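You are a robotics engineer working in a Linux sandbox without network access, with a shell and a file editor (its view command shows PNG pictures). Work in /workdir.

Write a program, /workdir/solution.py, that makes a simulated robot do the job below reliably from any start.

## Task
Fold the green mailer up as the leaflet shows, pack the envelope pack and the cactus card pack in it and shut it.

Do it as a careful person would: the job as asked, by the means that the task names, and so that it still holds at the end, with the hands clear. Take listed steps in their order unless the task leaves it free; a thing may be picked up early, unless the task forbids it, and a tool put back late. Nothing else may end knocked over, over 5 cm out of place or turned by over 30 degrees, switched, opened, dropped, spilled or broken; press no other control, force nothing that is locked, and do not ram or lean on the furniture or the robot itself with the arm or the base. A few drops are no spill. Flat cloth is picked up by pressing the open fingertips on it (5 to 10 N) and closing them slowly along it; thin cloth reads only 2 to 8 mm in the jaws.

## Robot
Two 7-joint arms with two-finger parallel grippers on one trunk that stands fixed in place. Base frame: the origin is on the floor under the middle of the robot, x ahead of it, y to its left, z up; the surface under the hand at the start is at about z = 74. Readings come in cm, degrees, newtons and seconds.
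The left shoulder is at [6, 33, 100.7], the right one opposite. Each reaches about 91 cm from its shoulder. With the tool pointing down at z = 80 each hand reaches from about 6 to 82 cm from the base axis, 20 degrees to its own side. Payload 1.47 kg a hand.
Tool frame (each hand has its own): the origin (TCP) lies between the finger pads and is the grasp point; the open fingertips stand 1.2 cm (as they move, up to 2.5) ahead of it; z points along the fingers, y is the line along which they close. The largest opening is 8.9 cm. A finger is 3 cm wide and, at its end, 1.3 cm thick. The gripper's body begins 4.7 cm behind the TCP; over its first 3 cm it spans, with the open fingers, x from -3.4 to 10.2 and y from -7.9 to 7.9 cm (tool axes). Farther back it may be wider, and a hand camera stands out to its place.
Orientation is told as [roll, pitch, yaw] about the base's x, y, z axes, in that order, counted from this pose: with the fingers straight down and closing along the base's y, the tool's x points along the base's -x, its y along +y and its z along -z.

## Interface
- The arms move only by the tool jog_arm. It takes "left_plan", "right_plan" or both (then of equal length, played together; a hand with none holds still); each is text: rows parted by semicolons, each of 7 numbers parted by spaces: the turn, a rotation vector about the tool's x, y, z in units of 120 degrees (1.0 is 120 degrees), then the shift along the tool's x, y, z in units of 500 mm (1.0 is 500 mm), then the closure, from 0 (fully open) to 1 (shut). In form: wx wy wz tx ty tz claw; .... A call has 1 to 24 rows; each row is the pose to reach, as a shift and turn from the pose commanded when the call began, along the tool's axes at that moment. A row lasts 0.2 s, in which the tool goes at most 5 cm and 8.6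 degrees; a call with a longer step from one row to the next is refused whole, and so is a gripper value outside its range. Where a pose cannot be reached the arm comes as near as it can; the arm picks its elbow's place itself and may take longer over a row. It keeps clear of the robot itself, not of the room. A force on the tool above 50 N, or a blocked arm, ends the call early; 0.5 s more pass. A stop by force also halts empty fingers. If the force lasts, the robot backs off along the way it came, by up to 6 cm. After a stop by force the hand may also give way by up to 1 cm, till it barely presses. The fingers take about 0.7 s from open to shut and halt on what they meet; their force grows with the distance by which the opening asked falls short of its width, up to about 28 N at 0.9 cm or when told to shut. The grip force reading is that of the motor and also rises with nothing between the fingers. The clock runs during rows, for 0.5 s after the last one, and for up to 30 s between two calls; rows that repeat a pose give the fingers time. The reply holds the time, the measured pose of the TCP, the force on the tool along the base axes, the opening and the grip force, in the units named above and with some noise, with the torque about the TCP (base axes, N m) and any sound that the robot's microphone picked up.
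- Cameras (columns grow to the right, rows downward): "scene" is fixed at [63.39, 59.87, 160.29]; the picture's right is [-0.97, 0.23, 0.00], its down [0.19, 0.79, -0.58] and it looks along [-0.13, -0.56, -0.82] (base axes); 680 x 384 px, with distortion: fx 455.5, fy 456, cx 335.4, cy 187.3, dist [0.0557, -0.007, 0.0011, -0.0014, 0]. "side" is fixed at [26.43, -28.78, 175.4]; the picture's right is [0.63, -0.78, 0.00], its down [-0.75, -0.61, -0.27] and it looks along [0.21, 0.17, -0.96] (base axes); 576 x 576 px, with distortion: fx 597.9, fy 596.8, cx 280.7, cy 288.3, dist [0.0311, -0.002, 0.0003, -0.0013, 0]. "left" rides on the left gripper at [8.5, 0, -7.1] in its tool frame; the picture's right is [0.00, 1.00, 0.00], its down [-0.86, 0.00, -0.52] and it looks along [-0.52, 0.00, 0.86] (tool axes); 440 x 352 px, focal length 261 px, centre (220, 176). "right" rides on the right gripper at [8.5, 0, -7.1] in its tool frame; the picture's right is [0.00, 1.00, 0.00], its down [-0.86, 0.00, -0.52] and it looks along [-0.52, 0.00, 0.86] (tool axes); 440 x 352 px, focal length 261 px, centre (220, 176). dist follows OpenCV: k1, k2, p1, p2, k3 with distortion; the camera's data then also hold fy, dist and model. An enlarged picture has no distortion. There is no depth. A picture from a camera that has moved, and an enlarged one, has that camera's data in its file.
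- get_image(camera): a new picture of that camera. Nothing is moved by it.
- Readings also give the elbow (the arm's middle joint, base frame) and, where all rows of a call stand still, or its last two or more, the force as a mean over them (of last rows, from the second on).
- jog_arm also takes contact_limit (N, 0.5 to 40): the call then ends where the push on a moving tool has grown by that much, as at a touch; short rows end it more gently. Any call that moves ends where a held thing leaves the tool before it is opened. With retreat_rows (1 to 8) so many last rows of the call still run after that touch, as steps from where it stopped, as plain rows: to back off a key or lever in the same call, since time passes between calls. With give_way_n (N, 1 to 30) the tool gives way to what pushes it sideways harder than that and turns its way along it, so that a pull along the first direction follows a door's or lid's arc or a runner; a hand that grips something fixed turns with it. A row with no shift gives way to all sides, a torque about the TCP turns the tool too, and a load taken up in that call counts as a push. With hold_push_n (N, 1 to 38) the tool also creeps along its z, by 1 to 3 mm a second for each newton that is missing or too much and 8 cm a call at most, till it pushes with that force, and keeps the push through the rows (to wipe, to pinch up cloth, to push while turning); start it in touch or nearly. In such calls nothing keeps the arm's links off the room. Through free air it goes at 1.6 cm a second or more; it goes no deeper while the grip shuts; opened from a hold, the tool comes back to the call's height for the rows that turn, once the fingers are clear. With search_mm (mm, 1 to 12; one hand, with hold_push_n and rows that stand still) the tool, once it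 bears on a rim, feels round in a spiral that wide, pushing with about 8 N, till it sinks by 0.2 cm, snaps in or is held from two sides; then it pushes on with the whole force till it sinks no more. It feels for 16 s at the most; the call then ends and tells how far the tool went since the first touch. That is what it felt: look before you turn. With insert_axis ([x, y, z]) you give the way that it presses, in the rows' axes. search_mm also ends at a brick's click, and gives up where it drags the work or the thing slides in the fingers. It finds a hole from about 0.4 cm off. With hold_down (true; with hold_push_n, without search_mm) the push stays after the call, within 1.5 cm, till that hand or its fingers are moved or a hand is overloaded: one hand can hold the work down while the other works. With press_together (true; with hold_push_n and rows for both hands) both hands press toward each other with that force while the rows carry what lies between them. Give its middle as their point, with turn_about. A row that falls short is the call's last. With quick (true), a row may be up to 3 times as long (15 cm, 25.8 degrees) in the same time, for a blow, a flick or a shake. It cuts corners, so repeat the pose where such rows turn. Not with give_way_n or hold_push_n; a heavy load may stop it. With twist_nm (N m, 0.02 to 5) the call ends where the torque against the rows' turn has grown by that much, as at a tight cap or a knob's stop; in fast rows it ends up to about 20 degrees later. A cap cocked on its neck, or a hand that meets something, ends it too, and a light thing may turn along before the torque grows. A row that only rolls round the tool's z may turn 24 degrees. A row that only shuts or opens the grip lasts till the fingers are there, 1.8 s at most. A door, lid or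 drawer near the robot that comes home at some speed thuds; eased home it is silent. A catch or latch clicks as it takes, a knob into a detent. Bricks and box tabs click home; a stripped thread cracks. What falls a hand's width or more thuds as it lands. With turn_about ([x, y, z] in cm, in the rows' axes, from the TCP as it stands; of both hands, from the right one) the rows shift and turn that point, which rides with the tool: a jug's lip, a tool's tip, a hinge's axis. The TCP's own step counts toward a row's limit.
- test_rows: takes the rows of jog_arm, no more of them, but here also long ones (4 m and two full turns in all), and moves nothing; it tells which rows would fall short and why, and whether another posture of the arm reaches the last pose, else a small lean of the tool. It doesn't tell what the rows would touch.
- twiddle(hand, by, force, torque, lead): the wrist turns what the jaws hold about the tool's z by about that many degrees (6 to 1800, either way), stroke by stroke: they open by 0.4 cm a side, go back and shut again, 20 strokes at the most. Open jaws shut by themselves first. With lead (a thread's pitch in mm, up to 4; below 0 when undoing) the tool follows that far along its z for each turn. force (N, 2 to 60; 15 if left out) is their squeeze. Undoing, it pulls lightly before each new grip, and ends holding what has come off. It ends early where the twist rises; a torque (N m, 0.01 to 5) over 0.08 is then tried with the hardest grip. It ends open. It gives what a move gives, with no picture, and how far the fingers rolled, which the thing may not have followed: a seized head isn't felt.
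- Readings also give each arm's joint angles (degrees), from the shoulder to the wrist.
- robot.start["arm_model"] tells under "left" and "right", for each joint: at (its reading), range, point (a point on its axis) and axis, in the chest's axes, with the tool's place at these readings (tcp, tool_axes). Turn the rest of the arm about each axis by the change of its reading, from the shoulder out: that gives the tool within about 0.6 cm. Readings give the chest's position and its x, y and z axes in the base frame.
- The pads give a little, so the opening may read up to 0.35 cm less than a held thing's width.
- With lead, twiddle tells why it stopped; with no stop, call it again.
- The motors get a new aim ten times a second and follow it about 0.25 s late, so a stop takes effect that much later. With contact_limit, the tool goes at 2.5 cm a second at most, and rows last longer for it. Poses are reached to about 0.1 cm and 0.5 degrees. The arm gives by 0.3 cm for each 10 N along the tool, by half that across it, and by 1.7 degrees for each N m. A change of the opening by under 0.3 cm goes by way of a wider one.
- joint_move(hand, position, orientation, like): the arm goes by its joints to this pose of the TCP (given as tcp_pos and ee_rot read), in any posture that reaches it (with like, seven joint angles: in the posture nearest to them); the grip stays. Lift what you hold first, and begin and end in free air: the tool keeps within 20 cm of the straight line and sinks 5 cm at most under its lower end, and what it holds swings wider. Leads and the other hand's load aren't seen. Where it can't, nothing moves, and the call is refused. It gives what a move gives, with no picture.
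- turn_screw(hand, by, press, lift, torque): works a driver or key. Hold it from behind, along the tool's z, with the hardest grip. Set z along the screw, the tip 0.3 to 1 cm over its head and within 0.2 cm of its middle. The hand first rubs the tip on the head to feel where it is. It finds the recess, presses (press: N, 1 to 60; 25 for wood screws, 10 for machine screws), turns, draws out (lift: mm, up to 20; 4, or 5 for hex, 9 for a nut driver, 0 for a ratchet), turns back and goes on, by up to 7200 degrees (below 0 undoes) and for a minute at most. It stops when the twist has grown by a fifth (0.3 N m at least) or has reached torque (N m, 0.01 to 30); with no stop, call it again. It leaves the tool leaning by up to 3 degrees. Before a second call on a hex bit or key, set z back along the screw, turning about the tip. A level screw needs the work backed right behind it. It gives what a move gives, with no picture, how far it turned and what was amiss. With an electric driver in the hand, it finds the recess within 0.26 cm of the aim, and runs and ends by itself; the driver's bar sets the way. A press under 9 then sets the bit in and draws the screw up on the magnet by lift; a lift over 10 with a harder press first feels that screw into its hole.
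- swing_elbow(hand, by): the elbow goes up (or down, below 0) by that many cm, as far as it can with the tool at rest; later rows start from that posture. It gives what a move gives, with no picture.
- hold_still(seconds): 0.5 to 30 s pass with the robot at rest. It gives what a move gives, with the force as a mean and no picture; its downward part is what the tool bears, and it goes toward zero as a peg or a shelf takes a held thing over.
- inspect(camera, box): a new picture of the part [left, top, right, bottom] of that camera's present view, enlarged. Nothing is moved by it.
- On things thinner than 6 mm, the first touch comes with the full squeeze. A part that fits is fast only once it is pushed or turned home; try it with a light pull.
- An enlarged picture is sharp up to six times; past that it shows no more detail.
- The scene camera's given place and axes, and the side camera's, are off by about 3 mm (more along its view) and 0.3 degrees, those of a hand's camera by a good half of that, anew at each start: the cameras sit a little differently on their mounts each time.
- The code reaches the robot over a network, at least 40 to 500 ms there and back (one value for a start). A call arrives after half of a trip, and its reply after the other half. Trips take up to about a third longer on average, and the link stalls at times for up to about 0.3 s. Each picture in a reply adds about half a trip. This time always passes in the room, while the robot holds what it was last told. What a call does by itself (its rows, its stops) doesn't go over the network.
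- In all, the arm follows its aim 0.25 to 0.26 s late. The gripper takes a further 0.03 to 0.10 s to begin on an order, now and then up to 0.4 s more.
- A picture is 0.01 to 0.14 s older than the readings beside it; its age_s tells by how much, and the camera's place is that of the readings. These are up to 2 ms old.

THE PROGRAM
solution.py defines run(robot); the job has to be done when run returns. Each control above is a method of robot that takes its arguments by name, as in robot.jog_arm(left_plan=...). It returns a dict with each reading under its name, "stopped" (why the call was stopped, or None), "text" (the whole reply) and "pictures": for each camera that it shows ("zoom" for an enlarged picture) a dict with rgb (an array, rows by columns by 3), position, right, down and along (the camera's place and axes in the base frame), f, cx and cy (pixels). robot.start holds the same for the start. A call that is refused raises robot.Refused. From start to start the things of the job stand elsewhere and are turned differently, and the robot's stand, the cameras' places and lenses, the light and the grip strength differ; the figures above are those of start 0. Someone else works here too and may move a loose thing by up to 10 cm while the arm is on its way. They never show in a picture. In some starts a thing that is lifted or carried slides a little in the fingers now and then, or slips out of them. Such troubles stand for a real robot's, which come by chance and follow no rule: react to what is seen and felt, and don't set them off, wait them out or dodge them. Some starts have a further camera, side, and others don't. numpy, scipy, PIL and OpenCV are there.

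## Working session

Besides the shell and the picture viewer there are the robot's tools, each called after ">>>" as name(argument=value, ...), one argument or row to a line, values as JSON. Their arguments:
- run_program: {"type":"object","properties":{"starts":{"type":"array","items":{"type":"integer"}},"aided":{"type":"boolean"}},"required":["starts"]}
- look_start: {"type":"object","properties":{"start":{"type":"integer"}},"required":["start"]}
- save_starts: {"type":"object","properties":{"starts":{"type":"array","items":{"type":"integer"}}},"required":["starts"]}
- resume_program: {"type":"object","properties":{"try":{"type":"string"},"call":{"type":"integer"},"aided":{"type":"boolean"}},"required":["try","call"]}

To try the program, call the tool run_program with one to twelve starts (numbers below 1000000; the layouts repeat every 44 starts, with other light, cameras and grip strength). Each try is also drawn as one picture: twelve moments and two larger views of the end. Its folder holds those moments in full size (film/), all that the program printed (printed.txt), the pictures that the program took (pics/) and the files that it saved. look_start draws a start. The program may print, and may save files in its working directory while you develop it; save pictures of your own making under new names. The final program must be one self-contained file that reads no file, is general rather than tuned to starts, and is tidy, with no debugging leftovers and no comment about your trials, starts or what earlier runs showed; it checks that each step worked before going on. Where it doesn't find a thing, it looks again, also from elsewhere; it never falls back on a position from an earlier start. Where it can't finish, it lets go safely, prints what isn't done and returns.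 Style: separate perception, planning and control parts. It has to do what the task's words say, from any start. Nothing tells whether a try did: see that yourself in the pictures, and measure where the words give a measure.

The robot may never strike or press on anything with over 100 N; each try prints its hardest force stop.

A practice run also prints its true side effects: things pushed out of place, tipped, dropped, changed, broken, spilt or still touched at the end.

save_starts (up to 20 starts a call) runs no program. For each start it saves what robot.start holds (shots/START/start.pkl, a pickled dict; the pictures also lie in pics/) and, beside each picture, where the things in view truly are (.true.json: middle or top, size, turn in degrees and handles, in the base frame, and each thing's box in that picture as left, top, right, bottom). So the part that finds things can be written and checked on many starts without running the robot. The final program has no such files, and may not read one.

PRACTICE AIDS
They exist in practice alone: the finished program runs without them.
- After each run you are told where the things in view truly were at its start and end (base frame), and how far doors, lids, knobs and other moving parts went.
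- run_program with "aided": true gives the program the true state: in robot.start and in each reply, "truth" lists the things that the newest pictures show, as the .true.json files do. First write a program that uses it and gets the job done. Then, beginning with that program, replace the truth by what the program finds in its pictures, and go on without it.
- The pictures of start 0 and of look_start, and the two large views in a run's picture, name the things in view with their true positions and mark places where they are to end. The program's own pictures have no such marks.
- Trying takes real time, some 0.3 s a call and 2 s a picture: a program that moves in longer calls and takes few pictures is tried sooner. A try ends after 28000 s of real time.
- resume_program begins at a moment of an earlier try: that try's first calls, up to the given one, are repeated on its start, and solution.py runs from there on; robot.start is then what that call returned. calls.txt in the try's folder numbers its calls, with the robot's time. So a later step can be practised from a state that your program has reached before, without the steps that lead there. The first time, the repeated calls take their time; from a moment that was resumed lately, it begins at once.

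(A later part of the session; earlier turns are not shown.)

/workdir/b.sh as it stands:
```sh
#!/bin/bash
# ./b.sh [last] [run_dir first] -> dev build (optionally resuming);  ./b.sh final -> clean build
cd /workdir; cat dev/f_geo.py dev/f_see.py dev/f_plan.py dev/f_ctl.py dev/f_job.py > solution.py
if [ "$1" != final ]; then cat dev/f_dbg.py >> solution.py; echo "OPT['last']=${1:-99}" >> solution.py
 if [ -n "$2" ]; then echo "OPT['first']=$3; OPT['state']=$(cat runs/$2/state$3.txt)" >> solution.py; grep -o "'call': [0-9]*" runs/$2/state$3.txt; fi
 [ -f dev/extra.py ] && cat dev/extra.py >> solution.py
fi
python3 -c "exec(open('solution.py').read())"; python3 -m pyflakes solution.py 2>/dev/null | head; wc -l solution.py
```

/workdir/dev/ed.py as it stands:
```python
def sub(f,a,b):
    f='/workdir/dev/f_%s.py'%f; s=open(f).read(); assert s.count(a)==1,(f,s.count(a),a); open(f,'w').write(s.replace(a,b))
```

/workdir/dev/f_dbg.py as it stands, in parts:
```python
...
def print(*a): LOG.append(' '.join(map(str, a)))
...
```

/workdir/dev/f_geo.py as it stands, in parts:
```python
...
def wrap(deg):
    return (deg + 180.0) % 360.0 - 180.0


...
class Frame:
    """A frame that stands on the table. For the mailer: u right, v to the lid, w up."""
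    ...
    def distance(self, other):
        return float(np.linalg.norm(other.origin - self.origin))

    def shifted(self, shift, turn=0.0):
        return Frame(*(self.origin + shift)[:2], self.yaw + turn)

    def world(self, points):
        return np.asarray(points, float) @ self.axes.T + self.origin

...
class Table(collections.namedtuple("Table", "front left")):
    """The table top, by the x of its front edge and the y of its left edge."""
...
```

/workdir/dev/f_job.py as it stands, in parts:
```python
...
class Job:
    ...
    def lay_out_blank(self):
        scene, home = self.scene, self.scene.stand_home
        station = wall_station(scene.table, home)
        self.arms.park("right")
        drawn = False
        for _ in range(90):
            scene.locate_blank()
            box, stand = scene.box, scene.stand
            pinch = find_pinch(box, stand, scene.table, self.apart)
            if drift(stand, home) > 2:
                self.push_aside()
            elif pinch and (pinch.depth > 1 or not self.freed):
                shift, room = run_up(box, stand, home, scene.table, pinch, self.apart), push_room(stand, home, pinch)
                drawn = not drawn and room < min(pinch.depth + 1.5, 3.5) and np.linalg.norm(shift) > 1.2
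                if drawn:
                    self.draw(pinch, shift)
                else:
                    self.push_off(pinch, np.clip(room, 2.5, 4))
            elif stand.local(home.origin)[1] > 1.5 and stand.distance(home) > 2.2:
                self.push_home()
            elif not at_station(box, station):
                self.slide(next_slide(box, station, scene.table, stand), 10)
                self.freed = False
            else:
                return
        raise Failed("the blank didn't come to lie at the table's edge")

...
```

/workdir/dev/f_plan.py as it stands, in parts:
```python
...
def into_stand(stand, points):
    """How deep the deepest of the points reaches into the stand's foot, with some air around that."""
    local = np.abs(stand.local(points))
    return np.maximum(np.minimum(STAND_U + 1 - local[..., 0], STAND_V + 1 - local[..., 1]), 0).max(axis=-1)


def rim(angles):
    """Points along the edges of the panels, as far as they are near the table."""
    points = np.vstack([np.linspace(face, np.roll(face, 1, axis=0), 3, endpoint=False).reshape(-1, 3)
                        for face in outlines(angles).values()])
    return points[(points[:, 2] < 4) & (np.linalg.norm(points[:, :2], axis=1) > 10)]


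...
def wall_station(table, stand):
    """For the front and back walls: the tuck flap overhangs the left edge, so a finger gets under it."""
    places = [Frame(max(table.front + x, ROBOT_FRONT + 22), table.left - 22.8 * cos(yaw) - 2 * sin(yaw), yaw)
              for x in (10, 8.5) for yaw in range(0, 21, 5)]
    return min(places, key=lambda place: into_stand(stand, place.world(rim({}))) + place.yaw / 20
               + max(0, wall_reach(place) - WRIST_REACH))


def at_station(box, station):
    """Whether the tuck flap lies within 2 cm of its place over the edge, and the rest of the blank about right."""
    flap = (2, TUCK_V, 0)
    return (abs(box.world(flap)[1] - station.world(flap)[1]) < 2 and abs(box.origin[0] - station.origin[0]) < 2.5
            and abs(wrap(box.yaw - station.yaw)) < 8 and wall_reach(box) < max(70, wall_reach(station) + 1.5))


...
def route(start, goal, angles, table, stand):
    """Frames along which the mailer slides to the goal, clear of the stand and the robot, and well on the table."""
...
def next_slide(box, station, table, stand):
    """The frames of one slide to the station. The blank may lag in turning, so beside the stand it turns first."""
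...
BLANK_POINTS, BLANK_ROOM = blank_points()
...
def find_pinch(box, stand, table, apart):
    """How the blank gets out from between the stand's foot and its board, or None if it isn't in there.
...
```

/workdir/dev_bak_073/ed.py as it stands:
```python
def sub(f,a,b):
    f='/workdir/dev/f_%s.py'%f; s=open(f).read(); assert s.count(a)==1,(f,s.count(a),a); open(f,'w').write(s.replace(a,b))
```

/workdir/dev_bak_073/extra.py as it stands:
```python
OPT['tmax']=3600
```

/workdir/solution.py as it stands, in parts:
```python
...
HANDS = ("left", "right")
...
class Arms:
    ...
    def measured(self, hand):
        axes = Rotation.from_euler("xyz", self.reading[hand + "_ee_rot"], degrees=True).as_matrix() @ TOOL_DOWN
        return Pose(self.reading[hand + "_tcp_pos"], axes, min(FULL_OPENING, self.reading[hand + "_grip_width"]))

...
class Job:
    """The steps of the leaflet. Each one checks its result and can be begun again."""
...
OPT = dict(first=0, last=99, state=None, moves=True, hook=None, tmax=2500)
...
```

```bash
cd /workdir && ls runs | tail -8 && tail -40 runs/076_start56/log.txt 2>/dev/null | cut -c1-220
```

```text
073_start43
074_start29
075_start49
075_start59
075_start61
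075_start63
076_start49
076_start56
265 743s push_off:1485 L(5.4,9.1,0.1)w0.0F(-7,10,36) R(-1.0,27.4,2.3)w0.0 
266 745s unpin:1443 L(5.4,9.1,0.3)w0.0 GM(44.7,23.3,74.1|-107) 
267 748s push_off:1488 L(5.5,9.1,29.4)w0.0 ML(90.4,-0.2,87.3|-75) 
  * fit call 275 v1 s1 err(0.07,-0.31|-0.3) q0.000 
  * stand err(-0.09,-0.30|-0.5) 90.3,-0.5|-76
278 771s slide:1432 L(0.3,9.2,0.3)w8.9 
281 780s slide:1434 L(-0.1,9.1,0.1)w8.9F(4,-2,9) GM(50.6,26.9,74.1|-94) 
282 781s slide:1435 L(-0.4,9.0,2.6)w8.9 
  * fit call 286 v1 s1 err(0.18,-0.18|-0.1) q0.000 
  * stand err(1.48,0.07|-4.7) 91.9,-0.1|-80
  * pinch t=786 way 176 depth 0.1 middle 0.2 hold [6.3 9.5] dist 19
289 794s pin:1440 L(6.5,9.7,0.1)w0.0 
295 804s draw:1450 L(6.5,9.5,0.1)w0.0F(1,12,28) GM(49.9,27.0,74.1|-94) 
296 807s draw:1450 L(6.5,9.7,0.1)w0.0F(-0,12,27) GM(47.7,27.4,74.1|-94) 
297 809s draw:1450 L(6.4,9.5,0.2)w0.0F(-0,11,27) GM(45.4,27.9,74.1|-95) 
298 811s unpin:1443 L(6.5,9.7,0.9)w0.0 GM(43.9,28.4,74.1|-96) 
  * fit call 302 v1 s1 err(0.43,-0.37|-0.3) q0.000 
  * stand err(1.85,0.03|-4.8) 92.2,-0.2|-80
305 826s slide:1432 L(0.6,9.4,0.3)w8.9 
308 836s slide:1434 L(0.3,9.4,-0.0)w8.9F(2,-3,9) GM(59.7,34.2,74.1|-83) 
309 840s slide:1434 L(-2.5,7.4,0.2)w8.9F(3,1,10) GM(62.5,37.3,74.1|-64) 
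310 841s slide:1435 L(-2.7,7.3,0.4)w8.8q4,46,-16,87,16,49,45 stopped in row 2 (left hand): the held thing left the tool; the commanded pose is now the measured one
311 842s slide:1435 L(-2.4,7.6,3.0)w8.8 
  * fit call 315 v1 s1 err(0.32,-0.10|0.1) q0.000 
  * stand err(1.58,0.16|-4.9) 92.0,-0.0|-80
318 858s slide:1432 L(0.4,9.2,0.2)w8.8 
323 870s slide:1434 L(-0.5,9.2,0.0)w8.9F(3,2,9) GM(55.0,33.1,74.1|-35) 
324 872s slide:1434 L(-0.4,9.3,0.3)w8.9q-13,27,5,120,-4,33,67 GM(51.8,32.0,74.1|-32) stopped in row 5 (left hand): the held thing left the tool; the commanded pose is now the measured one
325 875s slide:1434 L(-0.8,9.1,-0.0)w8.9F(2,-3,8) GM(51.7,26.4,74.1|-19) 
326 877s slide:1435 L(-1.1,9.3,1.2)w8.9q-4,21,1,127,-1,31,91 stopped in row 2 (left hand): the held thing left the tool; the commanded pose is now the measured one
327 878s slide:1435 L(-0.7,8.9,2.7)w8.9 
  * fit call 331 v1 s1 err(0.19,-0.26|0.2) q0.000 
  * stand err(1.55,0.08|-4.8) 91.9,-0.1|-80
334 894s slide:1432 L(0.2,8.8,0.2)w8.9 
337 901s slide:1434 L(0.3,8.8,0.2)w8.9F(-1,-4,11) GM(52.9,25.4,74.1|4) 
338 903s slide:1435 L(0.2,9.1,2.7)w8.9 
  * fit call 342 v1 s1 err(-0.01,-0.21|0.6) q0.000 
  * stand err(1.37,0.11|-4.9) 91.8,-0.1|-80
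#### 3 end call 342 t=908
The mailer is folded, packed and shut.
```

```bash
cd /workdir && grep -n "def find_pinch" -B32 -A125 dev/f_plan.py | cut -d- -f2- | cut -c1-170
```

```text
    def trouble(path):
        return max(max(0, 6.5 - table.margin(pose.pos)) + max(0, abs(wrist_twist("left", pose)) - 135) / 5
                   + max(0, reach("left", pose) - WRIST_REACH + 2)
                   + max(0, 8 - np.max(np.abs(stand.local(pose.pos)[:2]) - (STAND_U, STAND_V))) for pose in path)

    spots = {17.5: 0.0 if abs(steps[-1, 2]) > 25 else 1.5, 9.0: 0.1, -8.5: 1.5}
    options = [(poses((0, v, CARD), camera), dislike) for v, dislike in spots.items() for camera in (BACK, FRONT)]
    return min(options, key=lambda option: trouble(option[0]) + option[1])[0]


# Getting the blank out from under the leaflet's board

def blank_points():
    """Points all over the flat blank, and how much room a fingertip has there to lean on it.

    It doesn't hold on the creases, nor on the base and the front wall, which give way under it.
    """
    points = []
    for name, (_, _, _, outline) in PANELS.items():
        face = np.array(outline, np.float32)
        for u in np.arange(face[:, 0].min(), face[:, 0].max() + 0.1, 0.4):
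            for v in np.arange(face[:, 1].min(), face[:, 1].max() + 0.1, 0.4):
                room = cv2.pointPolygonTest(face, (float(u), float(v)), True)
                if room > -0.1:
                    points.append((u, v, 0, -3 if name in ("base", "front") else room))
    return np.array(points)[:, :3], np.array(points)[:, 3]


BLANK_POINTS, BLANK_ROOM = blank_points()
Pinch = collections.namedtuple("Pinch", "middle way depth hold corner")


195:def find_pinch(box, stand, table, apart):
    """How the blank gets out from between the stand's foot and its board, or None if it isn't in there.

    Gives the middle of the clamped stretch in the stand's frame, the way and the
    distance that the card has to go, a spot in line where it can be held with the
    arms that far apart, and whether only a last bit is left under the board's corner.
    """
    points = box.world(BLANK_POINTS)
    local = stand.local(points)
    under = local[(abs(local[:, 1] + STAND_V) < 0.3) & (abs(local[:, 0]) < STAND_U + 0.4)]
    if not len(under):
        return None
    middle = np.array([(under[:, 0].min() + under[:, 0].max()) / 2, -STAND_V, 0])
    cramped = 20 * np.maximum(2.0 - BLANK_ROOM, 0) + 20 * np.maximum(2.0 - table.margin(points), 0)
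    options = []
    for slant in range(-10, 19, 4):
        way = direction(FRONT - slant)
        travel = (local[:, 1] + STAND_V) / -way[1]
        depth = max(0, travel[abs(local[:, 0] + travel * way[0]) < STAND_U + 0.4].max())
        along = (local - middle) @ way
        cost = (3 * abs((local - middle) @ np.cross(Z, way)) + 0.3 * along + abs(slant - 5) / 8
                + 10 * np.maximum(hold_distance(stand, middle, stand.axes @ way, apart) - along, 0) + cramped)
        corner = depth < 2 and under[:, 0].min() < 0.3 - STAND_U
        options.append((depth + cost.min(), Pinch(middle, stand.axes @ way, depth, points[cost.argmin()], corner)))
    return min(options, key=lambda option: option[0])[1]


def hold_distance(stand, spot, way, apart):
    """How far along that way the left hand has to be, if the right arm is to reach that spot of the board."""
    bearings = bearing_of(SHOULDERS["right"] - stand.world(spot)), stand.yaw + FRONT + PUSH_SLANT - 4
    return max(apart + 7, apart / max(0.4, min(sin(bearing - bearing_of(way)) for bearing in bearings)))


def push_room(stand, home, pinch):
    """How far the stand can be pushed off the blank before it passes its place."""
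    return min((stand.world(pinch.middle) - home.world(pinch.middle)) @ pinch.way,
               (stand.origin - home.origin) @ pinch.way + 1)


def run_up(box, stand, home, table, pinch, apart):
    """The shift by which to draw the blank, with the stand on it, to get room for that push."""
    way, room = home.axes @ direction(FRONT - 12), push_room(stand, home, pinch)
    for length in np.arange(np.clip(1.5 * pinch.depth + 4, 6, 12) - room, 0, -0.5):
        goal, drawn = box.shifted(length * way), stand.shifted(length * way)
        hold = drawn.world(pinch.middle) + hold_distance(drawn, pinch.middle, way, apart) * way
        if (min(table.margin(hold), table.margin(pinch.hold + length * way) + 1) > 3
                and table.margin(goal.world(BALANCE)) > 6 and goal.world(rim({}))[:, 0].min() > ROBOT_FRONT):
            return length * way
    return np.zeros(3)


def drift(stand, home):
    """How far the stand is to the left of where pushes on its board's face can bring it home from."""
    aside, ahead, _ = stand.local(home.origin)
    return aside - 0.2 * max(ahead, 0)


def way_home(stand, home):
    """Where along its board a push takes the free stand home, and how that spot then moves."""
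    aside, ahead, _ = stand.local(home.origin)
    slant = np.clip(aside / ahead, -0.35, 0.35)
    turn = math.radians(wrap(home.yaw - stand.yaw))
    along = np.clip((STAND_U ** 2 + STAND_V ** 2) * turn / ahead - STAND_V * slant, -17, 17)
    ahead = max(1.0, min(ahead + along * turn, 2 * ahead))
    return along, stand.axes @ (slant * ahead, ahead, 0)


def board_push(stand, along):
    """The right hand's shut fingers low on the board. The hand lies back to its shoulder, clear of the left arm."""
    return stand.pose((along, 2.2 * BOARD_SLOPE - STAND_V - 0.5, 2.2), BACK + PUSH_SLANT, 65, FRONT + PUSH_SLANT)


def pinch_push(stand, home, pinch):
    """On the clamped stretch, and off its middle to the side that turns the stand straight.

    A clamped corner is pushed right there, or the stand would only swing about it.
    """
    steer = np.clip(0.2 * wrap(stand.yaw - home.yaw), -min(3, 0.4 * pinch.depth), 3)
    along = pinch.middle[0] - min(1.5, 0.35 * (pinch.middle[0] + STAND_U)) - steer
    return board_push(stand, 0.1 - STAND_U if pinch.corner else max(along, 0.1 - STAND_U))


def edge_push(stand):
    """The left hand's shut fingers with their flank on the board's left edge."""
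    return stand.pose((-STAND_U - 1.1, 4 * BOARD_SLOPE - STAND_V + 1.5, 3.2), BACK - 10, 58, FRONT - 10)


# The front and back walls

def wall_push(box, side, along, out, up, lean):
    """A shut finger that comes from that side, with its leading edge `out` from the middle."""
    return box.pose(out * direction(side) + along * direction(side + 90) + up * Z, side, lean, side, at=(-1.5, 0))


def wall_arc(box, side, along, angles, radius=4.7):
    """The finger's way on the outside of the front or back wall as that turns through the angles."""
    return [wall_push(box, side, along, WALL_V + radius * cos(a) + CARD / 2 * sin(a),
                      CARD / 2 + radius * sin(a) - CARD / 2 * cos(a),
                      np.interp(a, (30, 70, 115, 141, 160), (25, 42, 24, 24, 20))) for a in angles]


def blank_hold(box, v):
    """The right hand's fingertips on the blank. The hand leans away from the rising lid."""
    return box.pose((2, v, CARD), FRONT, 32, FRONT, 6.0, at=(1.5, 0))


def under_the_tuck(box):
    """Down beside the table's edge, under the overhanging tuck flap and up with it."""
    return [wall_push(box, BACK, -2, *spot) for spot in (
        (32, 4, 55), (32, -2.3, 55), (26.2, -2.3, 55), (26, 1.5, 58), (24, 9, 68), (20.5, 10.2, 72))]


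def lid_arc(box, hinge, angles):
    """The finger's way under the lid as all of the blank beyond the front or the back wall's hinge turns up."""
    knots, radii, leans = (((21, 45, 70, 88), (28.2, 28, 27.8, 27.5), (72, 72, 58, 52)) if hinge < 0 else
                           ((32, 60, 100), (16, 16.25, 16.6), (64, 64, 50)))
    return [wall_push(box, BACK, -2, hinge + np.interp(a, knots, radii) * cos(a), np.interp(a, knots, radii) * sin(a),
                      np.interp(a, knots, leans)) for a in angles]


def wall_grip(box, side, out=4.3):
    """The open jaws across the front wall, that far to the side of its middle."""
    outward = mirrored(side, RIGHT)
    return box.pose((SIGN[side] * out, -WALL_V, 3.0), outward, 26, outward, 1.5).opened(4)
```

```bash
cd /workdir && grep -E "\* (stand|pinch)|draw:1450|slide:1434|push_home|push_aside" runs/076_start56/log.txt | cut -c1-200 | head -70; ls runs/076_start56; cat runs/076_start56/state*.txt | cut -c1-900
```

```text
  * stand (86.9,-1.9|-87) 86.9,-1.9|-87
  * stand err(0.03,-0.21|-0.2) 86.9,-2.0|-87
  * pinch t=75 way 173 depth 7.4 middle 4.5 hold [11.9  3.7] dist 22
49 94s draw:1450 L(11.7,3.8,0.2)w0.0F(-4,12,27) GM(55.7,29.1,74.2|-118/1) 
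50 97s draw:1450 L(11.9,3.9,0.1)w0.0F(-4,11,28) GM(52.5,29.6,74.2|-118/1) 
51 100s draw:1450 L(11.8,3.9,0.2)w0.0F(-5,12,27) GM(49.1,30.1,74.2|-117/1) 
  * stand err(-7.65,2.33|1.9) 79.3,0.5|-85
  * pinch t=108 way 175 depth 7.3 middle 4.7 hold [11.1  4.1] dist 22
  * stand err(-0.05,0.01|-0.5) 81.8,1.5|-86
  * pinch t=405 way 170 depth 4.4 middle 4.5 hold [6.7 7.9] dist 19
  * stand err(0.02,-0.19|0.1) 82.2,-1.2|-86
  * pinch t=423 way 170 depth 4.4 middle 4.4 hold [6.7 7.9] dist 19
  * stand err(0.16,-0.13|-0.0) 88.3,0.8|-76
  * pinch t=515 way 180 depth 1.6 middle 1.3 hold [6.7 8.7] dist 21
  * stand err(0.06,-0.12|0.3) 88.9,-1.4|-76
  * pinch t=532 way 176 depth 1.8 middle 1.3 hold [5.1 9.5] dist 19
190 550s draw:1450 L(5.5,9.4,0.1)w0.0F(-3,10,25) 
191 552s draw:1450 L(5.3,9.7,0.2)w0.0F(-3,10,28) GM(47.1,25.1,74.1|-111) 
192 554s draw:1450 L(5.4,9.5,0.1)w0.0F(-2,10,29) GM(45.5,25.2,74.1|-110) 
  * stand err(-3.84,1.32|1.9) 85.0,0.0|-74
  * pinch t=562 way 178 depth 2.1 middle 1.6 hold [5.9 9.1] dist 20
  * stand err(0.15,-0.08|-0.5) 85.8,-1.9|-74
  * pinch t=580 way 178 depth 2.1 middle 1.6 hold [6.3 8.7] dist 20
  * stand err(0.20,-0.29|-0.5) 88.2,-0.8|-71
  * pinch t=676 way -179 depth 0.8 middle 0.4 hold [5.1 8.7] dist 21
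  * stand err(-0.09,-0.30|-0.5) 90.3,-0.5|-76
281 780s slide:1434 L(-0.1,9.1,0.1)w8.9F(4,-2,9) GM(50.6,26.9,74.1|-94) 
  * stand err(1.48,0.07|-4.7) 91.9,-0.1|-80
  * pinch t=786 way 176 depth 0.1 middle 0.2 hold [6.3 9.5] dist 19
295 804s draw:1450 L(6.5,9.5,0.1)w0.0F(1,12,28) GM(49.9,27.0,74.1|-94) 
296 807s draw:1450 L(6.5,9.7,0.1)w0.0F(-0,12,27) GM(47.7,27.4,74.1|-94) 
297 809s draw:1450 L(6.4,9.5,0.2)w0.0F(-0,11,27) GM(45.4,27.9,74.1|-95) 
  * stand err(1.85,0.03|-4.8) 92.2,-0.2|-80
308 836s slide:1434 L(0.3,9.4,-0.0)w8.9F(2,-3,9) GM(59.7,34.2,74.1|-83) 
309 840s slide:1434 L(-2.5,7.4,0.2)w8.9F(3,1,10) GM(62.5,37.3,74.1|-64) 
  * stand err(1.58,0.16|-4.9) 92.0,-0.0|-80
323 870s slide:1434 L(-0.5,9.2,0.0)w8.9F(3,2,9) GM(55.0,33.1,74.1|-35) 
324 872s slide:1434 L(-0.4,9.3,0.3)w8.9q-13,27,5,120,-4,33,67 GM(51.8,32.0,74.1|-32) stopped in row 5 (left hand): the held thing left the tool; the commanded pose is now the measured one
325 875s slide:1434 L(-0.8,9.1,-0.0)w8.9F(2,-3,8) GM(51.7,26.4,74.1|-19) 
  * stand err(1.55,0.08|-4.8) 91.9,-0.1|-80
337 901s slide:1434 L(0.3,8.8,0.2)w8.9F(-1,-4,11) GM(52.9,25.4,74.1|4) 
  * stand err(1.37,0.11|-4.9) 91.8,-0.1|-80
calls.txt
film
film.png
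log.txt
pics
printed.txt
solution.py
state0.txt
state1.txt
state2.txt
state3.txt
{'call': 0, 'aim': ('D', [('left', ('P', [48.94, 40.43, 102.52], [[-0.9999984769132877, 0.0, -0.0017453283658983088], [0.0, 1.0, 0.0], [0.0017453283658983088, 0.0, -0.9999984769132877]], 8.9)), ('right', ('P', [45.87, -6.48, 103.76], [[-1.0, 0.0, 0.0], [0.0, 1.0, 0.0], [0.0, 0.0, -1.0]], 8.87))]), 'scene': {'wood': ('D', [('left', ('V', None)), ('right', ('V', None))]), 'table': ('V', None), 'stand': ('V', None), 'stand_home': ('V', None), 'box': ('V', None), 'angles': ('D', []), 'locked': ('L', []), 'packs': ('D', []), 'packed': ('L', [])}}{'call': 6, 'aim': ('D', [('left', ('P', [54.39, 25.06, 118.55], [[0.8526349697784293, 0.001666780906184008, 0.5225043829025244], [0.0029762695963791285, -0.9999941818134246, -0.0016667809061841515], [0.522498564715949, 0.0029762695963792083, -0.8526349697784293]], 8.9)), ('right', ('P', [54.42, -15.08, 118.56], [[0.8535390970121898, 0.002507941864563
```

```bash
cd /workdir && sed -n 85,166p dev/f_plan.py; grep -n "275\|^26[0-9] \|^27[0-9] " runs/076_start56/log.txt | cut -c1-220 | tail; cat dev/extra.py; sed -n 1,113p dev/f_dbg.py | grep -n "first\|state" 
```

```text
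    flap = (2, TUCK_V, 0)
    return (abs(box.world(flap)[1] - station.world(flap)[1]) < 2 and abs(box.origin[0] - station.origin[0]) < 2.5
            and abs(wrap(box.yaw - station.yaw)) < 8 and wall_reach(box) < max(70, wall_reach(station) + 1.5))


def box_station(table, stand):
    """For the rest: the front faces the robot, either hand has one side, and a hand fits in before the leaflet."""
    y = max(3, table.left - 49)
    foot = stand.world(np.linspace((-STAND_U, -STAND_V, 0), (STAND_U, -STAND_V, 0), 22))
    return Frame(max(table.front + 9, 42, foot[abs(foot[:, 1] - y) < 22, 0].min(initial=63) - 13), y, -90)


def parking_spot(table, station, pack, neighbour):
    """A place for a pack to the right of the side flap's reach, with room for the fingers; None if it lies well."""
    edge, far = station.origin[1] - 29.5, min(table.front + 23, 65)
    if pack.origin[1] < edge + 1.5 and pack.origin[0] < far + 1:
        return None
    wanted = Frame(table.front + (6 if pack.origin[0] < neighbour.origin[0] else 19), edge, 0)
    spots = [Frame(x, y, 90) for x in np.arange(table.front + 6, far)
             for y in np.arange(edge, table.left - TABLE_WIDTH + 5, -1)]
    return min(spots or [wanted], key=lambda spot: spot.distance(wanted) + 5 * max(0, 12.5 - spot.distance(neighbour)))


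def route(start, goal, angles, table, stand):
    """Frames along which the mailer slides to the goal, clear of the stand and the robot, and well on the table."""
    share = np.linspace(0, 1, 21)[:, None]
    straight = (*start.origin[:2], start.yaw) + share * (*(goal.origin - start.origin)[:2], wrap(goal.yaw - start.yaw))
    points = np.vstack([(0, 0, 0), BALANCE, rim(angles)])

    def bent(bends):
        return straight + np.sin(np.pi * share) * (*bends[:2], 0) + np.sin(2 * np.pi * share) * (*bends[2:], 0)

    def score(bends):
        places = bent(bends)
        swept = np.array([Frame(*place).world(points) for place in places])
        trouble = (into_stand(stand, swept) + np.maximum(ROBOT_FRONT - swept[..., 0].min(axis=1), 0)
                   + 2 * np.maximum(7 - table.margin(swept[:, :2]).min(axis=1), 0))
        return -np.square(trouble).mean() - 0.02 * np.square(bends).sum() ** 0.5

    return [Frame(*place) for place in bent(climb(score, np.zeros(4), np.full(4, 3.0)))]


def next_slide(box, station, table, stand):
    """The frames of one slide to the station. The blank may lag in turning, so beside the stand it turns first."""
    frames = [frame for frame in route(box, station, {}, table, stand)
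              if abs(wrap(frame.yaw - box.yaw)) < 62 and frame.distance(box) < 20]
    points = rim({})

    def partly(way, turn):
        return [box.shifted(way * (frame.origin - box.origin), turn * wrap(frame.yaw - box.yaw)) for frame in frames]

    def bump(places):
        return max(into_stand(stand, place.world(points)) for place in places)

    for way in (1.0, 0.6, 0.3):
        if bump(partly(way, 0.3)) < max(1.0, bump(frames) + 0.3):
            break
    return partly(way, 1.0)


def stroke(frames, table, stand):
    """The way of the left hand's open fingertips that slide the flat blank through these frames.

    The card slips a little under them, so they go and turn further than it should. It turns
    with them only while it slides, so where the way is too short for the turn they stir as well.
    """
    start = frames[0]
    steps = np.array([(*(frame.origin - start.origin)[:2], wrap(frame.yaw - start.yaw)) for frame in frames])
    laps = max(0, math.ceil((abs(steps[-1, 2]) / 2 - start.distance(frames[-1]) - 2) / 12))
    share = np.linspace(0, 1, 9 + 8 * laps)
    steps = np.array([np.interp(share, np.linspace(0, 1, len(steps)), column) for column in steps.T]).T

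    def poses(spot, camera):
        first = start.pose(spot, camera, opening=FULL_OPENING)
        return [Pose(first.pos + 1.15 * (start.shifted((x, y, 0), turn).world(spot) - start.world(spot))
                     + 2 * (direction(360 * laps * s) - X), rot(Z, 1.15 * turn) @ first.axes, FULL_OPENING)
                for s, (x, y, turn) in zip(share, steps)]

    def trouble(path):
        return max(max(0, 6.5 - table.margin(pose.pos)) + max(0, abs(wrist_twist("left", pose)) - 135) / 5
                   + max(0, reach("left", pose) - WRIST_REACH + 2)
                   + max(0, 8 - np.max(np.abs(stand.local(pose.pos)[:2]) - (STAND_U, STAND_V))) for pose in path)
177:260 719s push_off:1474 L(5.4,9.1,0.1)w0.0F(-7,9,34) R(-2.1,28.5,2.3)w0.0F(11,-20,6) GM(45.7,23.3,74.1|-107) 
178:261 725s push_off:1474 L(5.4,9.2,0.1)w0.0F(-8,11,34) R(-2.2,28.6,2.4)w0.0F(11,-21,7) 
179:262 730s push_off:1474 L(5.3,9.1,0.1)w0.0F(-8,12,34) R(-2.3,28.8,2.4)w0.0F(11,-22,8) 
180:263 735s push_off:1474 L(5.3,9.1,0.1)w0.0F(-8,12,34) R(-2.1,30.7,2.3)w0.0F(10,-20,7) 
181:264 741s push_off:1474 L(5.3,9.1,0.1)w0.0F(-7,10,35) R(-2.2,31.0,2.2)w0.0 
182:265 743s push_off:1485 L(5.4,9.1,0.1)w0.0F(-7,10,36) R(-1.0,27.4,2.3)w0.0 
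183:266 745s unpin:1443 L(5.4,9.1,0.3)w0.0 GM(44.7,23.3,74.1|-107) 
184:267 748s push_off:1488 L(5.5,9.1,29.4)w0.0 ML(90.4,-0.2,87.3|-75) 
185:  * fit call 275 v1 s1 err(0.07,-0.31|-0.3) q0.000 
187:278 771s slide:1432 L(0.3,9.2,0.3)w8.9 
OPT['tmax']=1500
7:OPT = dict(first=0, last=99, state=None, moves=True, hook=None, tmax=2500)
91:    if OPT['state']:
92:        st = OPT['state']; G['calls'] += st['call']
99:                G[i] = 1; open('state%d.txt' % i, 'w').write(repr(dict(call=G['calls'], aim=plain(job.arms.aim), scene={k: plain(v) for k, v in vars(job.scene).items() if k not in ('robot', 'arms')})))
106:    return [(n, wrap_step(i, n, f), h) for i, (n, f, h) in enumerate(S) if OPT['first'] <= i <= OPT['last']] + ([('end', wrap_step(OPT['last'] + 1, 'end', S[-1][1]), None)] if OPT['last'] < len(S) - 1 else [])
110:    if OPT['state'] and 'left_tcp_pos' not in robot.start: robot.start = robot.hold_still(seconds=.5); G['calls'] += 1
```

```bash
cd /workdir && cat > /tmp/t1.py <<'EOF'
import numpy as np
src=''.join(open('/workdir/dev/f_%s.py'%n).read() for n in ('geo','see','plan','ctl','job'))
exec(src)
st=eval(open('/workdir/runs/076_start56/state2.txt').read())
print(st['scene']['table'], st['scene']['stand_home'])
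EOF
python3 /tmp/t1.py; grep -n "def into_stand" -A10 dev/f_plan.py; grep -n "def wall_station" -A14 dev/f_plan.py; grep -n "^Table\|class Table" -A8 dev/f_*.py | head -30
```

```text
('T', 45.0, 48.5) ('F', 86.88571016153793, -1.8925280688433122, -87.24002678381575)
57:def into_stand(stand, points):
58-    """How deep the deepest of the points reaches into the stand's foot, with some air around that."""
59-    local = np.abs(stand.local(points))
60-    return np.maximum(np.minimum(STAND_U + 1 - local[..., 0], STAND_V + 1 - local[..., 1]), 0).max(axis=-1)
61-
62-
63-def rim(angles):
64-    """Points along the edges of the panels, as far as they are near the table."""
65-    points = np.vstack([np.linspace(face, np.roll(face, 1, axis=0), 3, endpoint=False).reshape(-1, 3)
66-                        for face in outlines(angles).values()])
67-    return points[(points[:, 2] < 4) & (np.linalg.norm(points[:, :2], axis=1) > 10)]
75:def wall_station(table, stand):
76-    """For the front and back walls: the tuck flap overhangs the left edge, so a finger gets under it."""
77-    places = [Frame(max(table.front + x, ROBOT_FRONT + 22), table.left - 22.8 * cos(yaw) - 2 * sin(yaw), yaw)
78-              for x in (10, 8.5) for yaw in range(0, 21, 5)]
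79-    return min(places, key=lambda place: into_stand(stand, place.world(rim({}))) + place.yaw / 20
80-               + max(0, wall_reach(place) - WRIST_REACH))
81-
82-
83-def at_station(box, station):
84-    """Whether the tuck flap lies within 2 cm of its place over the edge, and the rest of the blank about right."""
85-    flap = (2, TUCK_V, 0)
86-    return (abs(box.world(flap)[1] - station.world(flap)[1]) < 2 and abs(box.origin[0] - station.origin[0]) < 2.5
87-            and abs(wrap(box.yaw - station.yaw)) < 8 and wall_reach(box) < max(70, wall_reach(station) + 1.5))
88-
89-
dev/f_geo.py:180:class Table(collections.namedtuple("Table", "front left")):
dev/f_geo.py-181-    """The table top, by the x of its front edge and the y of its left edge."""
dev/f_geo.py-182-
dev/f_geo.py-183-    def margin(self, points):
dev/f_geo.py-184-        """How far inside the table's edges the points lie."""
dev/f_geo.py-185-        x, y = points[..., 0], points[..., 1]
dev/f_geo.py-186-        return np.minimum(np.minimum(x - self.front, self.front + TABLE_DEPTH - x),
dev/f_geo.py-187-                          np.minimum(self.left - y, y - self.left + TABLE_WIDTH))
```

```bash
cd /workdir && cat > /tmp/t1.py <<'EOF'
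import numpy as np
src=''.join(open('/workdir/dev/f_%s.py'%n).read() for n in ('geo','see','plan','ctl','job'))
exec(src)
table=Table(45.,48.5); home=Frame(86.89,-1.89,-87.24); stand=Frame(90.3,-0.5,-76); box=Frame(44.7,23.3,-107)
station=wall_station(table,home); print('station',station.origin,station.yaw)
print('pinch',find_pinch(box,stand,table,12))
fr=route(box,station,{},table,stand)
pts=rim({})
for f in fr: print(np.round(f.origin[:2],1), round(f.yaw), round(into_stand(stand,f.world(pts)),2), round(into_stand(stand,f.world(BLANK_POINTS)),2))
ns=next_slide(box,station,table,stand); print('slide to',ns[-1].origin,ns[-1].yaw)
for way in (1,.6,.3,0):
    frames=[f for f in fr if abs(wrap(f.yaw-box.yaw))<62 and f.distance(box)<20]
    print(way,[round(max(into_stand(stand,box.shifted(way*(f.origin-box.origin),t*wrap(f.yaw-box.yaw)).world(pts)) for f in frames),2) for t in (0.2,0.3,1)])
import matplotlib
EOF
python3 /tmp/t1.py 2>&1 | tail -32
```

```text
station [53.5       25.6124494 74.       ] 5.0
pinch None
[44.7 23.3] -107 0.0 0.0
[50.6 27. ] -101 2.21 2.36
[56.2 30.4] -96 1.32 1.51
[61.1 33.5] -90 0.22 0.16
[65.1 36. ] -85 0.0 0.0
[68.  37.8] -79 1.18 1.23
[69.6 38.9] -73 0.14 0.3
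[70.  39.3] -68 0.01 0.28
[69.3 39. ] -62 0.0 0.58
[67.7 38.1] -57 0.1 0.88
[65.4 36.8] -51 0.05 0.89
[62.7 35.1] -45 0.17 0.76
[59.9 33.3] -40 0.21 0.33
[57.3 31.6] -34 0.0 0.0
[55.  29.9] -29 0.0 0.0
[53.3 28.5] -23 0.0 0.0
[52.3 27.4] -17 0.0 0.0
[51.9 26.6] -12 0.0 0.0
[52.1 26.1] -6 0.0 0.0
[52.7 25.8] -1 0.0 0.0
[53.5 25.6] 5 0.0 0.0
slide to [49.62794847 26.3464788  74.        ] -90.19999999999999
1 [np.float64(3.71), np.float64(3.31), np.float64(2.21)]
0.6 [np.float64(3.88), np.float64(3.26), np.float64(1.93)]
0.3 [np.float64(1.15), np.float64(0.91), np.float64(1.03)]
0 [np.float64(0.0), np.float64(0.0), np.float64(0.0)]
Traceback (most recent call last):
  File "/tmp/t1.py", line 14, in <module>
    import matplotlib
ModuleNotFoundError: No module named 'matplotlib'
```

```bash
cd /workdir && cat > /tmp/t1.py <<'EOF'
import numpy as np
src=''.join(open('/workdir/dev/f_%s.py'%n).read() for n in ('geo','see','plan','ctl','job'))
exec(src)
pts=rim({})
def ns2(box, station, table, stand, gentle):
    frames = [frame for frame in route(box, station, {}, table, stand)
              if abs(wrap(frame.yaw - box.yaw)) < 62 and frame.distance(box) < 20]
    def partly(way, turn):
        return [box.shifted(way * (frame.origin - box.origin), turn * wrap(frame.yaw - box.yaw)) for frame in frames]
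    def bump(places):
        return max(into_stand(stand, place.world(pts)) for place in places)
    allowed = bump([box]) + 0.5 if gentle else max(1.0, bump(frames) + 0.3)
    for way in (1.0, 0.6, 0.3, 0.1)[:3+gentle]:
        if bump(partly(way, 0.3)) < allowed:
            break
    return partly(way, 1.0), way
table=Table(45.,48.5); home=Frame(86.89,-1.89,-87.24); stand=Frame(90.3,-0.5,-76)
station=wall_station(table,home)
for gentle in (False,True):
  for t in (0.5,0.8,1):
    box=Frame(44.7,23.3,-107); out=[]
    for i in range(25):
        if at_station(box,station): break
        fr,way=ns2(box,station,table,stand,gentle)
        d=fr[-1].origin-box.origin; a=wrap(fr[-1].yaw-box.yaw)
        path=[box.shifted(1.1*s*d,s*t*a) for s in np.linspace(0,1,12)]
        b=max(into_stand(stand,p.world(BLANK_POINTS)) for p in path); box=path[-1]
        out.append('%.1f:(%.0f,%.0f|%.0f)b%.1f'%(way,*box.origin[:2],box.yaw,b))
    print(gentle,t,' '.join(out))
EOF
python3 /tmp/t1.py 2>&1 | tail -32
```

```text
False 0.5 0.3:(50,27|-99)b2.2 1.0:(55,27|-70)b2.2 1.0:(54,26|-40)b0.0 1.0:(53,26|-18)b0.0 1.0:(54,26|-6)b0.0 1.0:(53,26|-1)b0.0 1.0:(54,26|2)b0.0
False 0.8 0.3:(50,27|-94)b1.8 0.6:(52,26|-46)b1.6 1.0:(54,26|-5)b0.0 1.0:(53,26|3)b0.0
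False 1 0.3:(50,27|-90)b1.5 0.3:(51,26|-28)b0.2 1.0:(54,26|5)b0.0
True 0.5 0.1:(47,24|-99)b0.0 0.1:(48,25|-70)b0.5 1.0:(52,27|-40)b0.0 1.0:(54,25|-18)b0.0 1.0:(53,26|-6)b0.0 1.0:(54,26|-1)b0.0 1.0:(53,26|2)b0.0
True 0.8 0.1:(47,24|-94)b0.0 0.1:(48,25|-46)b0.1 0.6:(52,25|-5)b0.0 1.0:(54,26|3)b0.0
True 1 0.1:(47,24|-90)b0.2 1.0:(57,30|-28)b0.2 1.0:(53,25|5)b0.2
```

```bash
cd /workdir && python3 - <<'EOF'
exec(open('/workdir/dev/ed.py').read())
sub('plan','''def next_slide(box, station, table, stand):
    """The frames of one slide to the station. The blank may lag in turning, so beside the stand it turns first."""
''','''def next_slide(box, station, table, stand, home):
    """The frames of one slide to the station. The blank may lag in turning, so beside the stand it turns first.

    It turns almost on the spot rather than nudge a stand that is off its place already.
    """
''')
sub('plan','''    for way in (1.0, 0.6, 0.3):
        if bump(partly(way, 0.3)) < max(1.0, bump(frames) + 0.3):
            break
''','''    wary = stand.distance(home) > 2.5 and abs(wrap(station.yaw - box.yaw)) > 25
    allowed = bump([box]) + 0.5 if wary else max(1.0, bump(frames) + 0.3)
    for way in (1.0, 0.6, 0.3, 0.1) if wary else (1.0, 0.6, 0.3):
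        if bump(partly(way, 0.3)) < allowed:
            break
''')
sub('job','next_slide(box, station, scene.table, stand)','next_slide(box, station, scene.table, stand, home)')
EOF
grep -n "next_slide" dev/f_*.py; sed -n 86,113p dev/f_dbg.py | cut -c1-260; sed -n 264,279p runs/076_start56/calls.txt | cut -c1-150; grep -n "class Arms" -A14 dev/f_ctl.py
```

```text
dev/f_job.py:240:                self.slide(next_slide(box, station, scene.table, stand, home), 10)
dev/f_plan.py:127:def next_slide(box, station, table, stand, home):
    k = v[0]; P = {p.name: p for p in PACKS}
    return Frame(*v[1:]) if k == 'F' else Pose(v[1], np.array(v[2]), v[3]) if k == 'P' else Table(*v[1:]) if k == 'T' else {P.get(n, n): unplain(x) for n, x in v[1]} if k == 'D' else [P.get(n, n) for n in v[1]] if k == 'L' else np.array(v[1], np.float32) if k 
_steps = Job.steps
def steps(job):
    G['job'] = job; out = []
    if OPT['state']:
        st = OPT['state']; G['calls'] += st['call']
        for k, v in st['scene'].items(): setattr(job.scene, k, unplain(v))
        job.arms.aim = unplain(st['aim']); job.arms.fixes = dict.fromkeys(HANDS, 6)
    def wrap_step(i, name, f):
        def g():
            print('#### %d %s call %d t=%.0f' % (i, name, G['calls'], G['t']))
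            if not G.get(i):
                G[i] = 1; open('state%d.txt' % i, 'w').write(repr(dict(call=G['calls'], aim=plain(job.arms.aim), scene={k: plain(v) for k, v in vars(job.scene).items() if k not in ('robot', 'arms')})))
            try: return f()
            except Exception as e:
                print('!!!! ' + ' < '.join('%s:%d' % (f.name, f.lineno) for f in traceback.extract_tb(e.__traceback__)[:0:-1]), repr(e)[:300]); raise
            finally: open('log.txt', 'w').write('\n'.join(LOG) + '\n')
        return g
    S = list(_steps(job)) + [('end', lambda: OPT['hook'] and OPT['hook'](job), None)]
    return [(n, wrap_step(i, n, f), h) for i, (n, f, h) in enumerate(S) if OPT['first'] <= i <= OPT['last']] + ([('end', wrap_step(OPT['last'] + 1, 'end', S[-1][1]), None)] if OPT['last'] < len(S) - 1 else [])
Job.steps = steps
_run = run
def run(robot):
    if OPT['state'] and 'left_tcp_pos' not in robot.start: robot.start = robot.hold_still(seconds=.5); G['calls'] += 1
    try: _run(Spy(robot))
    except Exception as e: print('CRASH ' + ' < '.join('%s:%d' % (f.name, f.lineno) for f in traceback.extract_tb(e.__traceback__)[::-1]), repr(e)[:300])
    finally: open('log.txt', 'w').write('\n'.join(LOG) + '\n'); builtins.print(LOG[-1][-200:])
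264 740.9 s jog_arm
265 743.2 s jog_arm
266 744.6 s jog_arm
267 747.5 s jog_arm
268 750.2 s joint_move
269 752.0 s jog_arm
270 754.3 s jog_arm
271 757.4 s joint_move
272 758.5 s jog_arm
273 760.3 s joint_move
274 762.1 s jog_arm
275 762.5 s get_image
276 766.5 s joint_move
277 768.8 s jog_arm
278 770.7 s jog_arm
279 772.4 s jog_arm
26:class Arms:
27-    """Plays lists of poses on the two arms and keeps track of what they were last told."""
28-
29-    def __init__(self, robot):
30-        self.robot, self.reading = robot, robot.start
31-        self.aim = {hand: self.measured(hand) for hand in HANDS}
32-        self.fixes = dict.fromkeys(HANDS, 0)
33-        self.heard = ""
34-
35-    def measured(self, hand):
36-        axes = Rotation.from_euler("xyz", self.reading[hand + "_ee_rot"], degrees=True).as_matrix() @ TOOL_DOWN
37-        return Pose(self.reading[hand + "_tcp_pos"], axes, min(FULL_OPENING, self.reading[hand + "_grip_width"]))
38-
39-    def force(self, hand):
40-        return np.array(self.reading.get(hand + "_mean force", self.reading[hand + "_ft_force"]), float)
```

```bash
cd /workdir && ./b.sh 2 076_start56 2 && cat >> solution.py <<'EOF'
OPT['state']['call'] = 271
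OPT['state']['scene']['stand'] = ('F', 90.3, -0.5, -76.0)
OPT['state']['scene']['box'] = ('F', 44.7, 23.3, -107.0)
_steps2 = Job.steps
def steps2(job):
    out = _steps2(job)
    job.arms.aim = {h: job.arms.measured(h) for h in HANDS}; job.freed = True
    return out
Job.steps = steps2
EOF
```

```text
'call': 38
1957 solution.py
```

>>> resume_program(
  try="076_start56",
  call=271,
  aided=true,
)

```text
start 56: the program ran to its end; ended at 919 s after 70 calls; force stops 2, the hardest at 50 N; side effects: none; picture: runs/077_start56/film.png
truly, at the start (base frame, cm): green mailer middle [56.9, 29.1, 74.2], turned -119.0 degrees; envelope pack middle [63.5, -4.6, 74.8], turned -167.0 degrees; green mailer inside top [57.3, 28.9, 74.3], turned -119.0 degrees; cactus card pack middle [60.5, -16.8, 74.9], turned 134.0 degrees; green mailer left front ear middle [54.8, 43.3, 74.4], turned to -0.0 degrees (shut 90.0, open 0.0); green mailer front wall middle [49.2, 33.3, 74.2], turned to -0.0 degrees (shut 90.0, open 0.0); green mailer left outer wall middle [62.7, 39.7, 74.3], turned to -0.1 degrees (shut 90.0, open 0.0); green mailer left wall top middle [64.3, 42.5, 74.4], turned to -0.0 degrees (shut 90.0, open 0.0); green mailer left inner wall middle [65.8, 45.3, 74.4], turned to -0.0 degrees (shut 90.0, open 0.0); green mailer right front ear middle [43.8, 23.2, 74.1], turned to 0.3 degrees (shut 90.0, open 0.0); green mailer right inner wall middle [48.1, 12.8, 74.1], turned to -0.0 degrees (shut 90.0, open 0.0); green mailer left back ear middle [70.1, 34.9, 74.3], turned to -0.0 degrees (shut 90.0, open 0.0); green mailer back wall middle [64.7, 24.8, 74.2], turned to 0.1 degrees (shut 90.0, open 0.0); green mailer right outer wall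 middle [51.1, 18.4, 74.1], turned to 0.7 degrees (shut 90.0, open 0.0); green mailer right wall top middle [49.6, 15.6, 74.1], turned to -0.0 degrees (shut 90.0, open 0.0); green mailer right back ear middle [59.1, 14.9, 74.1], turned to 1.0 degrees (shut 90.0, open 0.0)
truly, at the end (base frame, cm): green mailer middle [54.0, 25.6, 74.1], turned 6.0 degrees; envelope pack middle [64.0, -26.5, 74.8], turned -90.0 degrees; green mailer inside top [54.0, 26.0, 74.2], turned 6.0 degrees; cactus card pack middle [51.1, -26.4, 74.9], turned 90.0 degrees; green mailer left lid wing middle [41.7, 42.2, 74.1], turned to 0.6 degrees (shut 90.0, open 0.0); green mailer left back ear middle [41.7, 33.0, 74.1], turned to 0.8 degrees (shut 90.0, open 0.0); green mailer left inner wall middle [35.6, 23.6, 74.1], turned to 0.0 degrees (shut 90.0, open 0.0); green mailer left wall top middle [38.8, 24.0, 74.1], turned to -0.1 degrees (shut 90.0, open 0.0); green mailer left outer wall middle [42.0, 24.3, 74.1], turned to -0.0 degrees (shut 90.0, open 0.0); green mailer lid middle [52.1, 43.1, 74.1], turned to 0.0 degrees (shut 90.0, open 0.0); green mailer back wall middle [53.1, 34.4, 74.1], turned to -0.0 degrees (shut 90.0, open 0.0); green mailer tuck flap middle [51.2, 51.5, 74.1], turned to 0.4 degrees (shut 90.0, open 0.0); green mailer left front ear middle [43.6, 15.8, 74.1], turned to -0.0 degrees (shut 90.0, open 0.0); green mailer right lid wing middle [62.6, 44.4, 74.1], turned to 1.0 degrees (shut 90.0, open 0.0); green mailer front wall middle [55.0, 16.9, 74.1], turned to 0.4 degrees (shut 90.0, open 0.0); green mailer right back ear middle [64.5, 35.5, 74.1], turned to 0.8 degrees (shut 90.0, open 0.0)
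truly, parts that move: green mailer left front ear turns from 90 (shut) to 0 (open) degrees: -0 at the start, -0 to -0 on the way, -0 at the end; green mailer front wall turns from 90 (shut) to 0 (open) degrees: -0 at the start, -0 to -0 on the way, 0 at the end; green mailer left outer wall turns from 90 (shut) to 0 (open) degrees: -0.1 at the start, -0.1 to -0.1 on the way, -0.1 at the end; green mailer left wall top turns from 90 (shut) to 0 (open) degrees: -0 at the start, -0 to -0 on the way, -0 at the end; green mailer left inner wall turns from 90 (shut) to 0 (open) degrees: -0 at the start, -0 to -0 on the way, -0 at the end; green mailer right front ear turns from 90 (shut) to 0 (open) degrees: 0.3 at the start, 0.3 to 1 on the way, 1 at the end; green mailer right inner wall turns from 90 (shut) to 0 (open) degrees: -0 at the start, -0 to -0 on the way, -0 at the end; green mailer left back ear turns from 90 (shut) to 0 (open) degrees: -0 at the start, -0 to -0 on the way, -0 at the end
The mailer is folded, packed and shut.
```

```bash
cd /workdir; grep -E "\* (stand|pinch)|slide:|!!!!" runs/077_start56/log.txt | cut -c1-160 | head -50
```

```text
  * stand (90.8,-0.3|-76) 90.8,-0.3|-76
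277 769s slide:1437 L(0.3,17.9,0.2)w8.9 
281 776s slide:1439 L(-0.6,17.7,0.3)w8.9F(-1,-0,2)q13,35,-2,106,2,39,11 GM(43.5,23.9,74.1|-97) stopped in row 13 (left hand): the force on the tool passed its l
282 778s slide:1440 L(-0.4,17.5,3.1)w8.9 
  * stand (90.7,-0.5|-76) 90.7,-0.5|-76
289 793s slide:1437 L(0.5,17.7,0.2)w8.9 
293 803s slide:1439 L(-1.0,17.6,0.1)w8.9F(2,3,10) GM(43.0,25.6,74.1|-89) 
294 809s slide:1439 L(-2.3,16.5,0.3)w8.9F(3,1,9) GM(42.2,26.0,74.1|-74) 
295 812s slide:1439 L(-4.7,15.1,0.2)w8.9F(3,-2,10) GM(44.0,29.0,74.1|-58) 
296 814s slide:1440 L(-4.8,15.0,2.7)w8.9 
  * stand (90.6,-0.3|-76) 90.6,-0.3|-76
303 827s slide:1437 L(0.4,9.0,0.3)w8.9 
306 836s slide:1439 L(-0.7,7.9,0.2)w8.9F(4,1,10) GM(49.9,33.1,74.1|-43) 
307 838s slide:1439 L(-0.9,7.7,0.2)w8.9F(0,1,2)q5,22,-14,130,11,29,66 GM(47.8,33.8,74.1|-41) stopped in row 5 (left hand): the held thing left the tool; the com
308 842s slide:1439 L(-1.4,6.9,0.1)w8.9F(-0,-4,11) GM(46.7,29.5,74.1|-28) 
309 843s slide:1440 L(-1.7,7.0,2.8)w8.9 
  * stand (90.5,-0.2|-76) 90.5,-0.2|-76
316 859s slide:1437 L(0.3,8.9,0.2)w8.9 
319 868s slide:1439 L(-0.4,8.8,0.1)w8.9F(2,1,8) GM(46.3,30.8,74.1|-8) 
320 871s slide:1439 L(-0.1,8.8,0.1)w8.9F(-2,-4,10) GM(47.4,28.1,74.1|1) 
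321 872s slide:1440 L(-0.2,9.1,1.3)w8.9q5,13,-10,140,5,29,90 stopped in row 2 (left hand): the held thing left the tool; the commanded pose is now the measured 
322 874s slide:1440 L(-0.1,8.7,2.8)w8.9 
  * stand (90.5,-0.3|-76) 90.5,-0.3|-76
329 890s slide:1437 L(0.1,8.9,0.3)w8.9 
332 899s slide:1439 L(1.1,8.8,0.2)w8.9F(-5,0,14) GM(68.2,30.9,74.1|4) 
333 904s slide:1439 L(0.6,8.8,0.0)w8.9F(-2,4,12) GM(54.1,25.7,74.1|6) 
334 906s slide:1440 L(0.4,8.7,1.5)w8.9q-2,20,1,128,-0,31,94 stopped in row 2 (left hand): the held thing left the tool; the commanded pose is now the measured o
335 907s slide:1440 L(0.7,8.8,2.8)w8.9 
  * stand (90.5,-0.3|-76) 90.5,-0.3|-76
```

```bash
cd /workdir && ./b.sh final && cp solution.py final_078.py && mkdir -p dev_bak_078 && cp dev/f_*.py dev_bak_078/; grep -nE "open\(|truth|OPT|pickle|print\(|TODO|start [0-9]" solution.py; head -24 solution.py; tail -22 solution.py
```

```text
1841 solution.py
1838:            print(f"Not done from {name} on: {reason}")
1841:    print("The mailer is folded, packed and shut.")
import collections
import contextlib
import math
import re

import cv2
import numpy as np
from scipy.spatial.transform import Rotation

# ---------------------------------------------------------------- geometry

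X, Y, Z = np.eye(3)
TOOL_DOWN = np.diag([-1.0, 1.0, -1.0])
HANDS = ("left", "right")
SIGN = {"left": -1, "right": 1}
RIGHT, BACK, LEFT, FRONT = 0.0, 90.0, 180.0, 270.0
FULL_OPENING = 8.9
TABLE_Z, TABLE_DEPTH, TABLE_WIDTH = 74.0, 60.0, 85.0


def sin(deg):
    return math.sin(math.radians(deg))


                *[lid_push(box, angles, 159, gap) for gap in (1.5, 0.1)], speed=8)
        release("left", 159, -0.6)
        self.scene.angles = at_slope(angles, 159, tuck=100)

    def press_lid(self):
        arms, box, angles = self.arms, self.scene.box, self.scene.angles
        arms.go("right", *[lid_push(box, angles, slope) for slope in np.linspace(lid_slope(angles), 176, 4)[1:]], speed=3)
        arms.press("right", 6)
        arms.wait(15)
        arms.go("right", arms.aim["right"].moved(Z * 10), speed=6)
        self.scene.angles = at_slope(angles, 180, tuck=90)


def run(robot):
    job = Job(robot)
    for name, action, hinges in job.steps():
        reason = job.attempt(action, hinges)
        if reason:
            print(f"Not done from {name} on: {reason}")
            return
    job.hands_off()
    print("The mailer is folded, packed and shut.")
```

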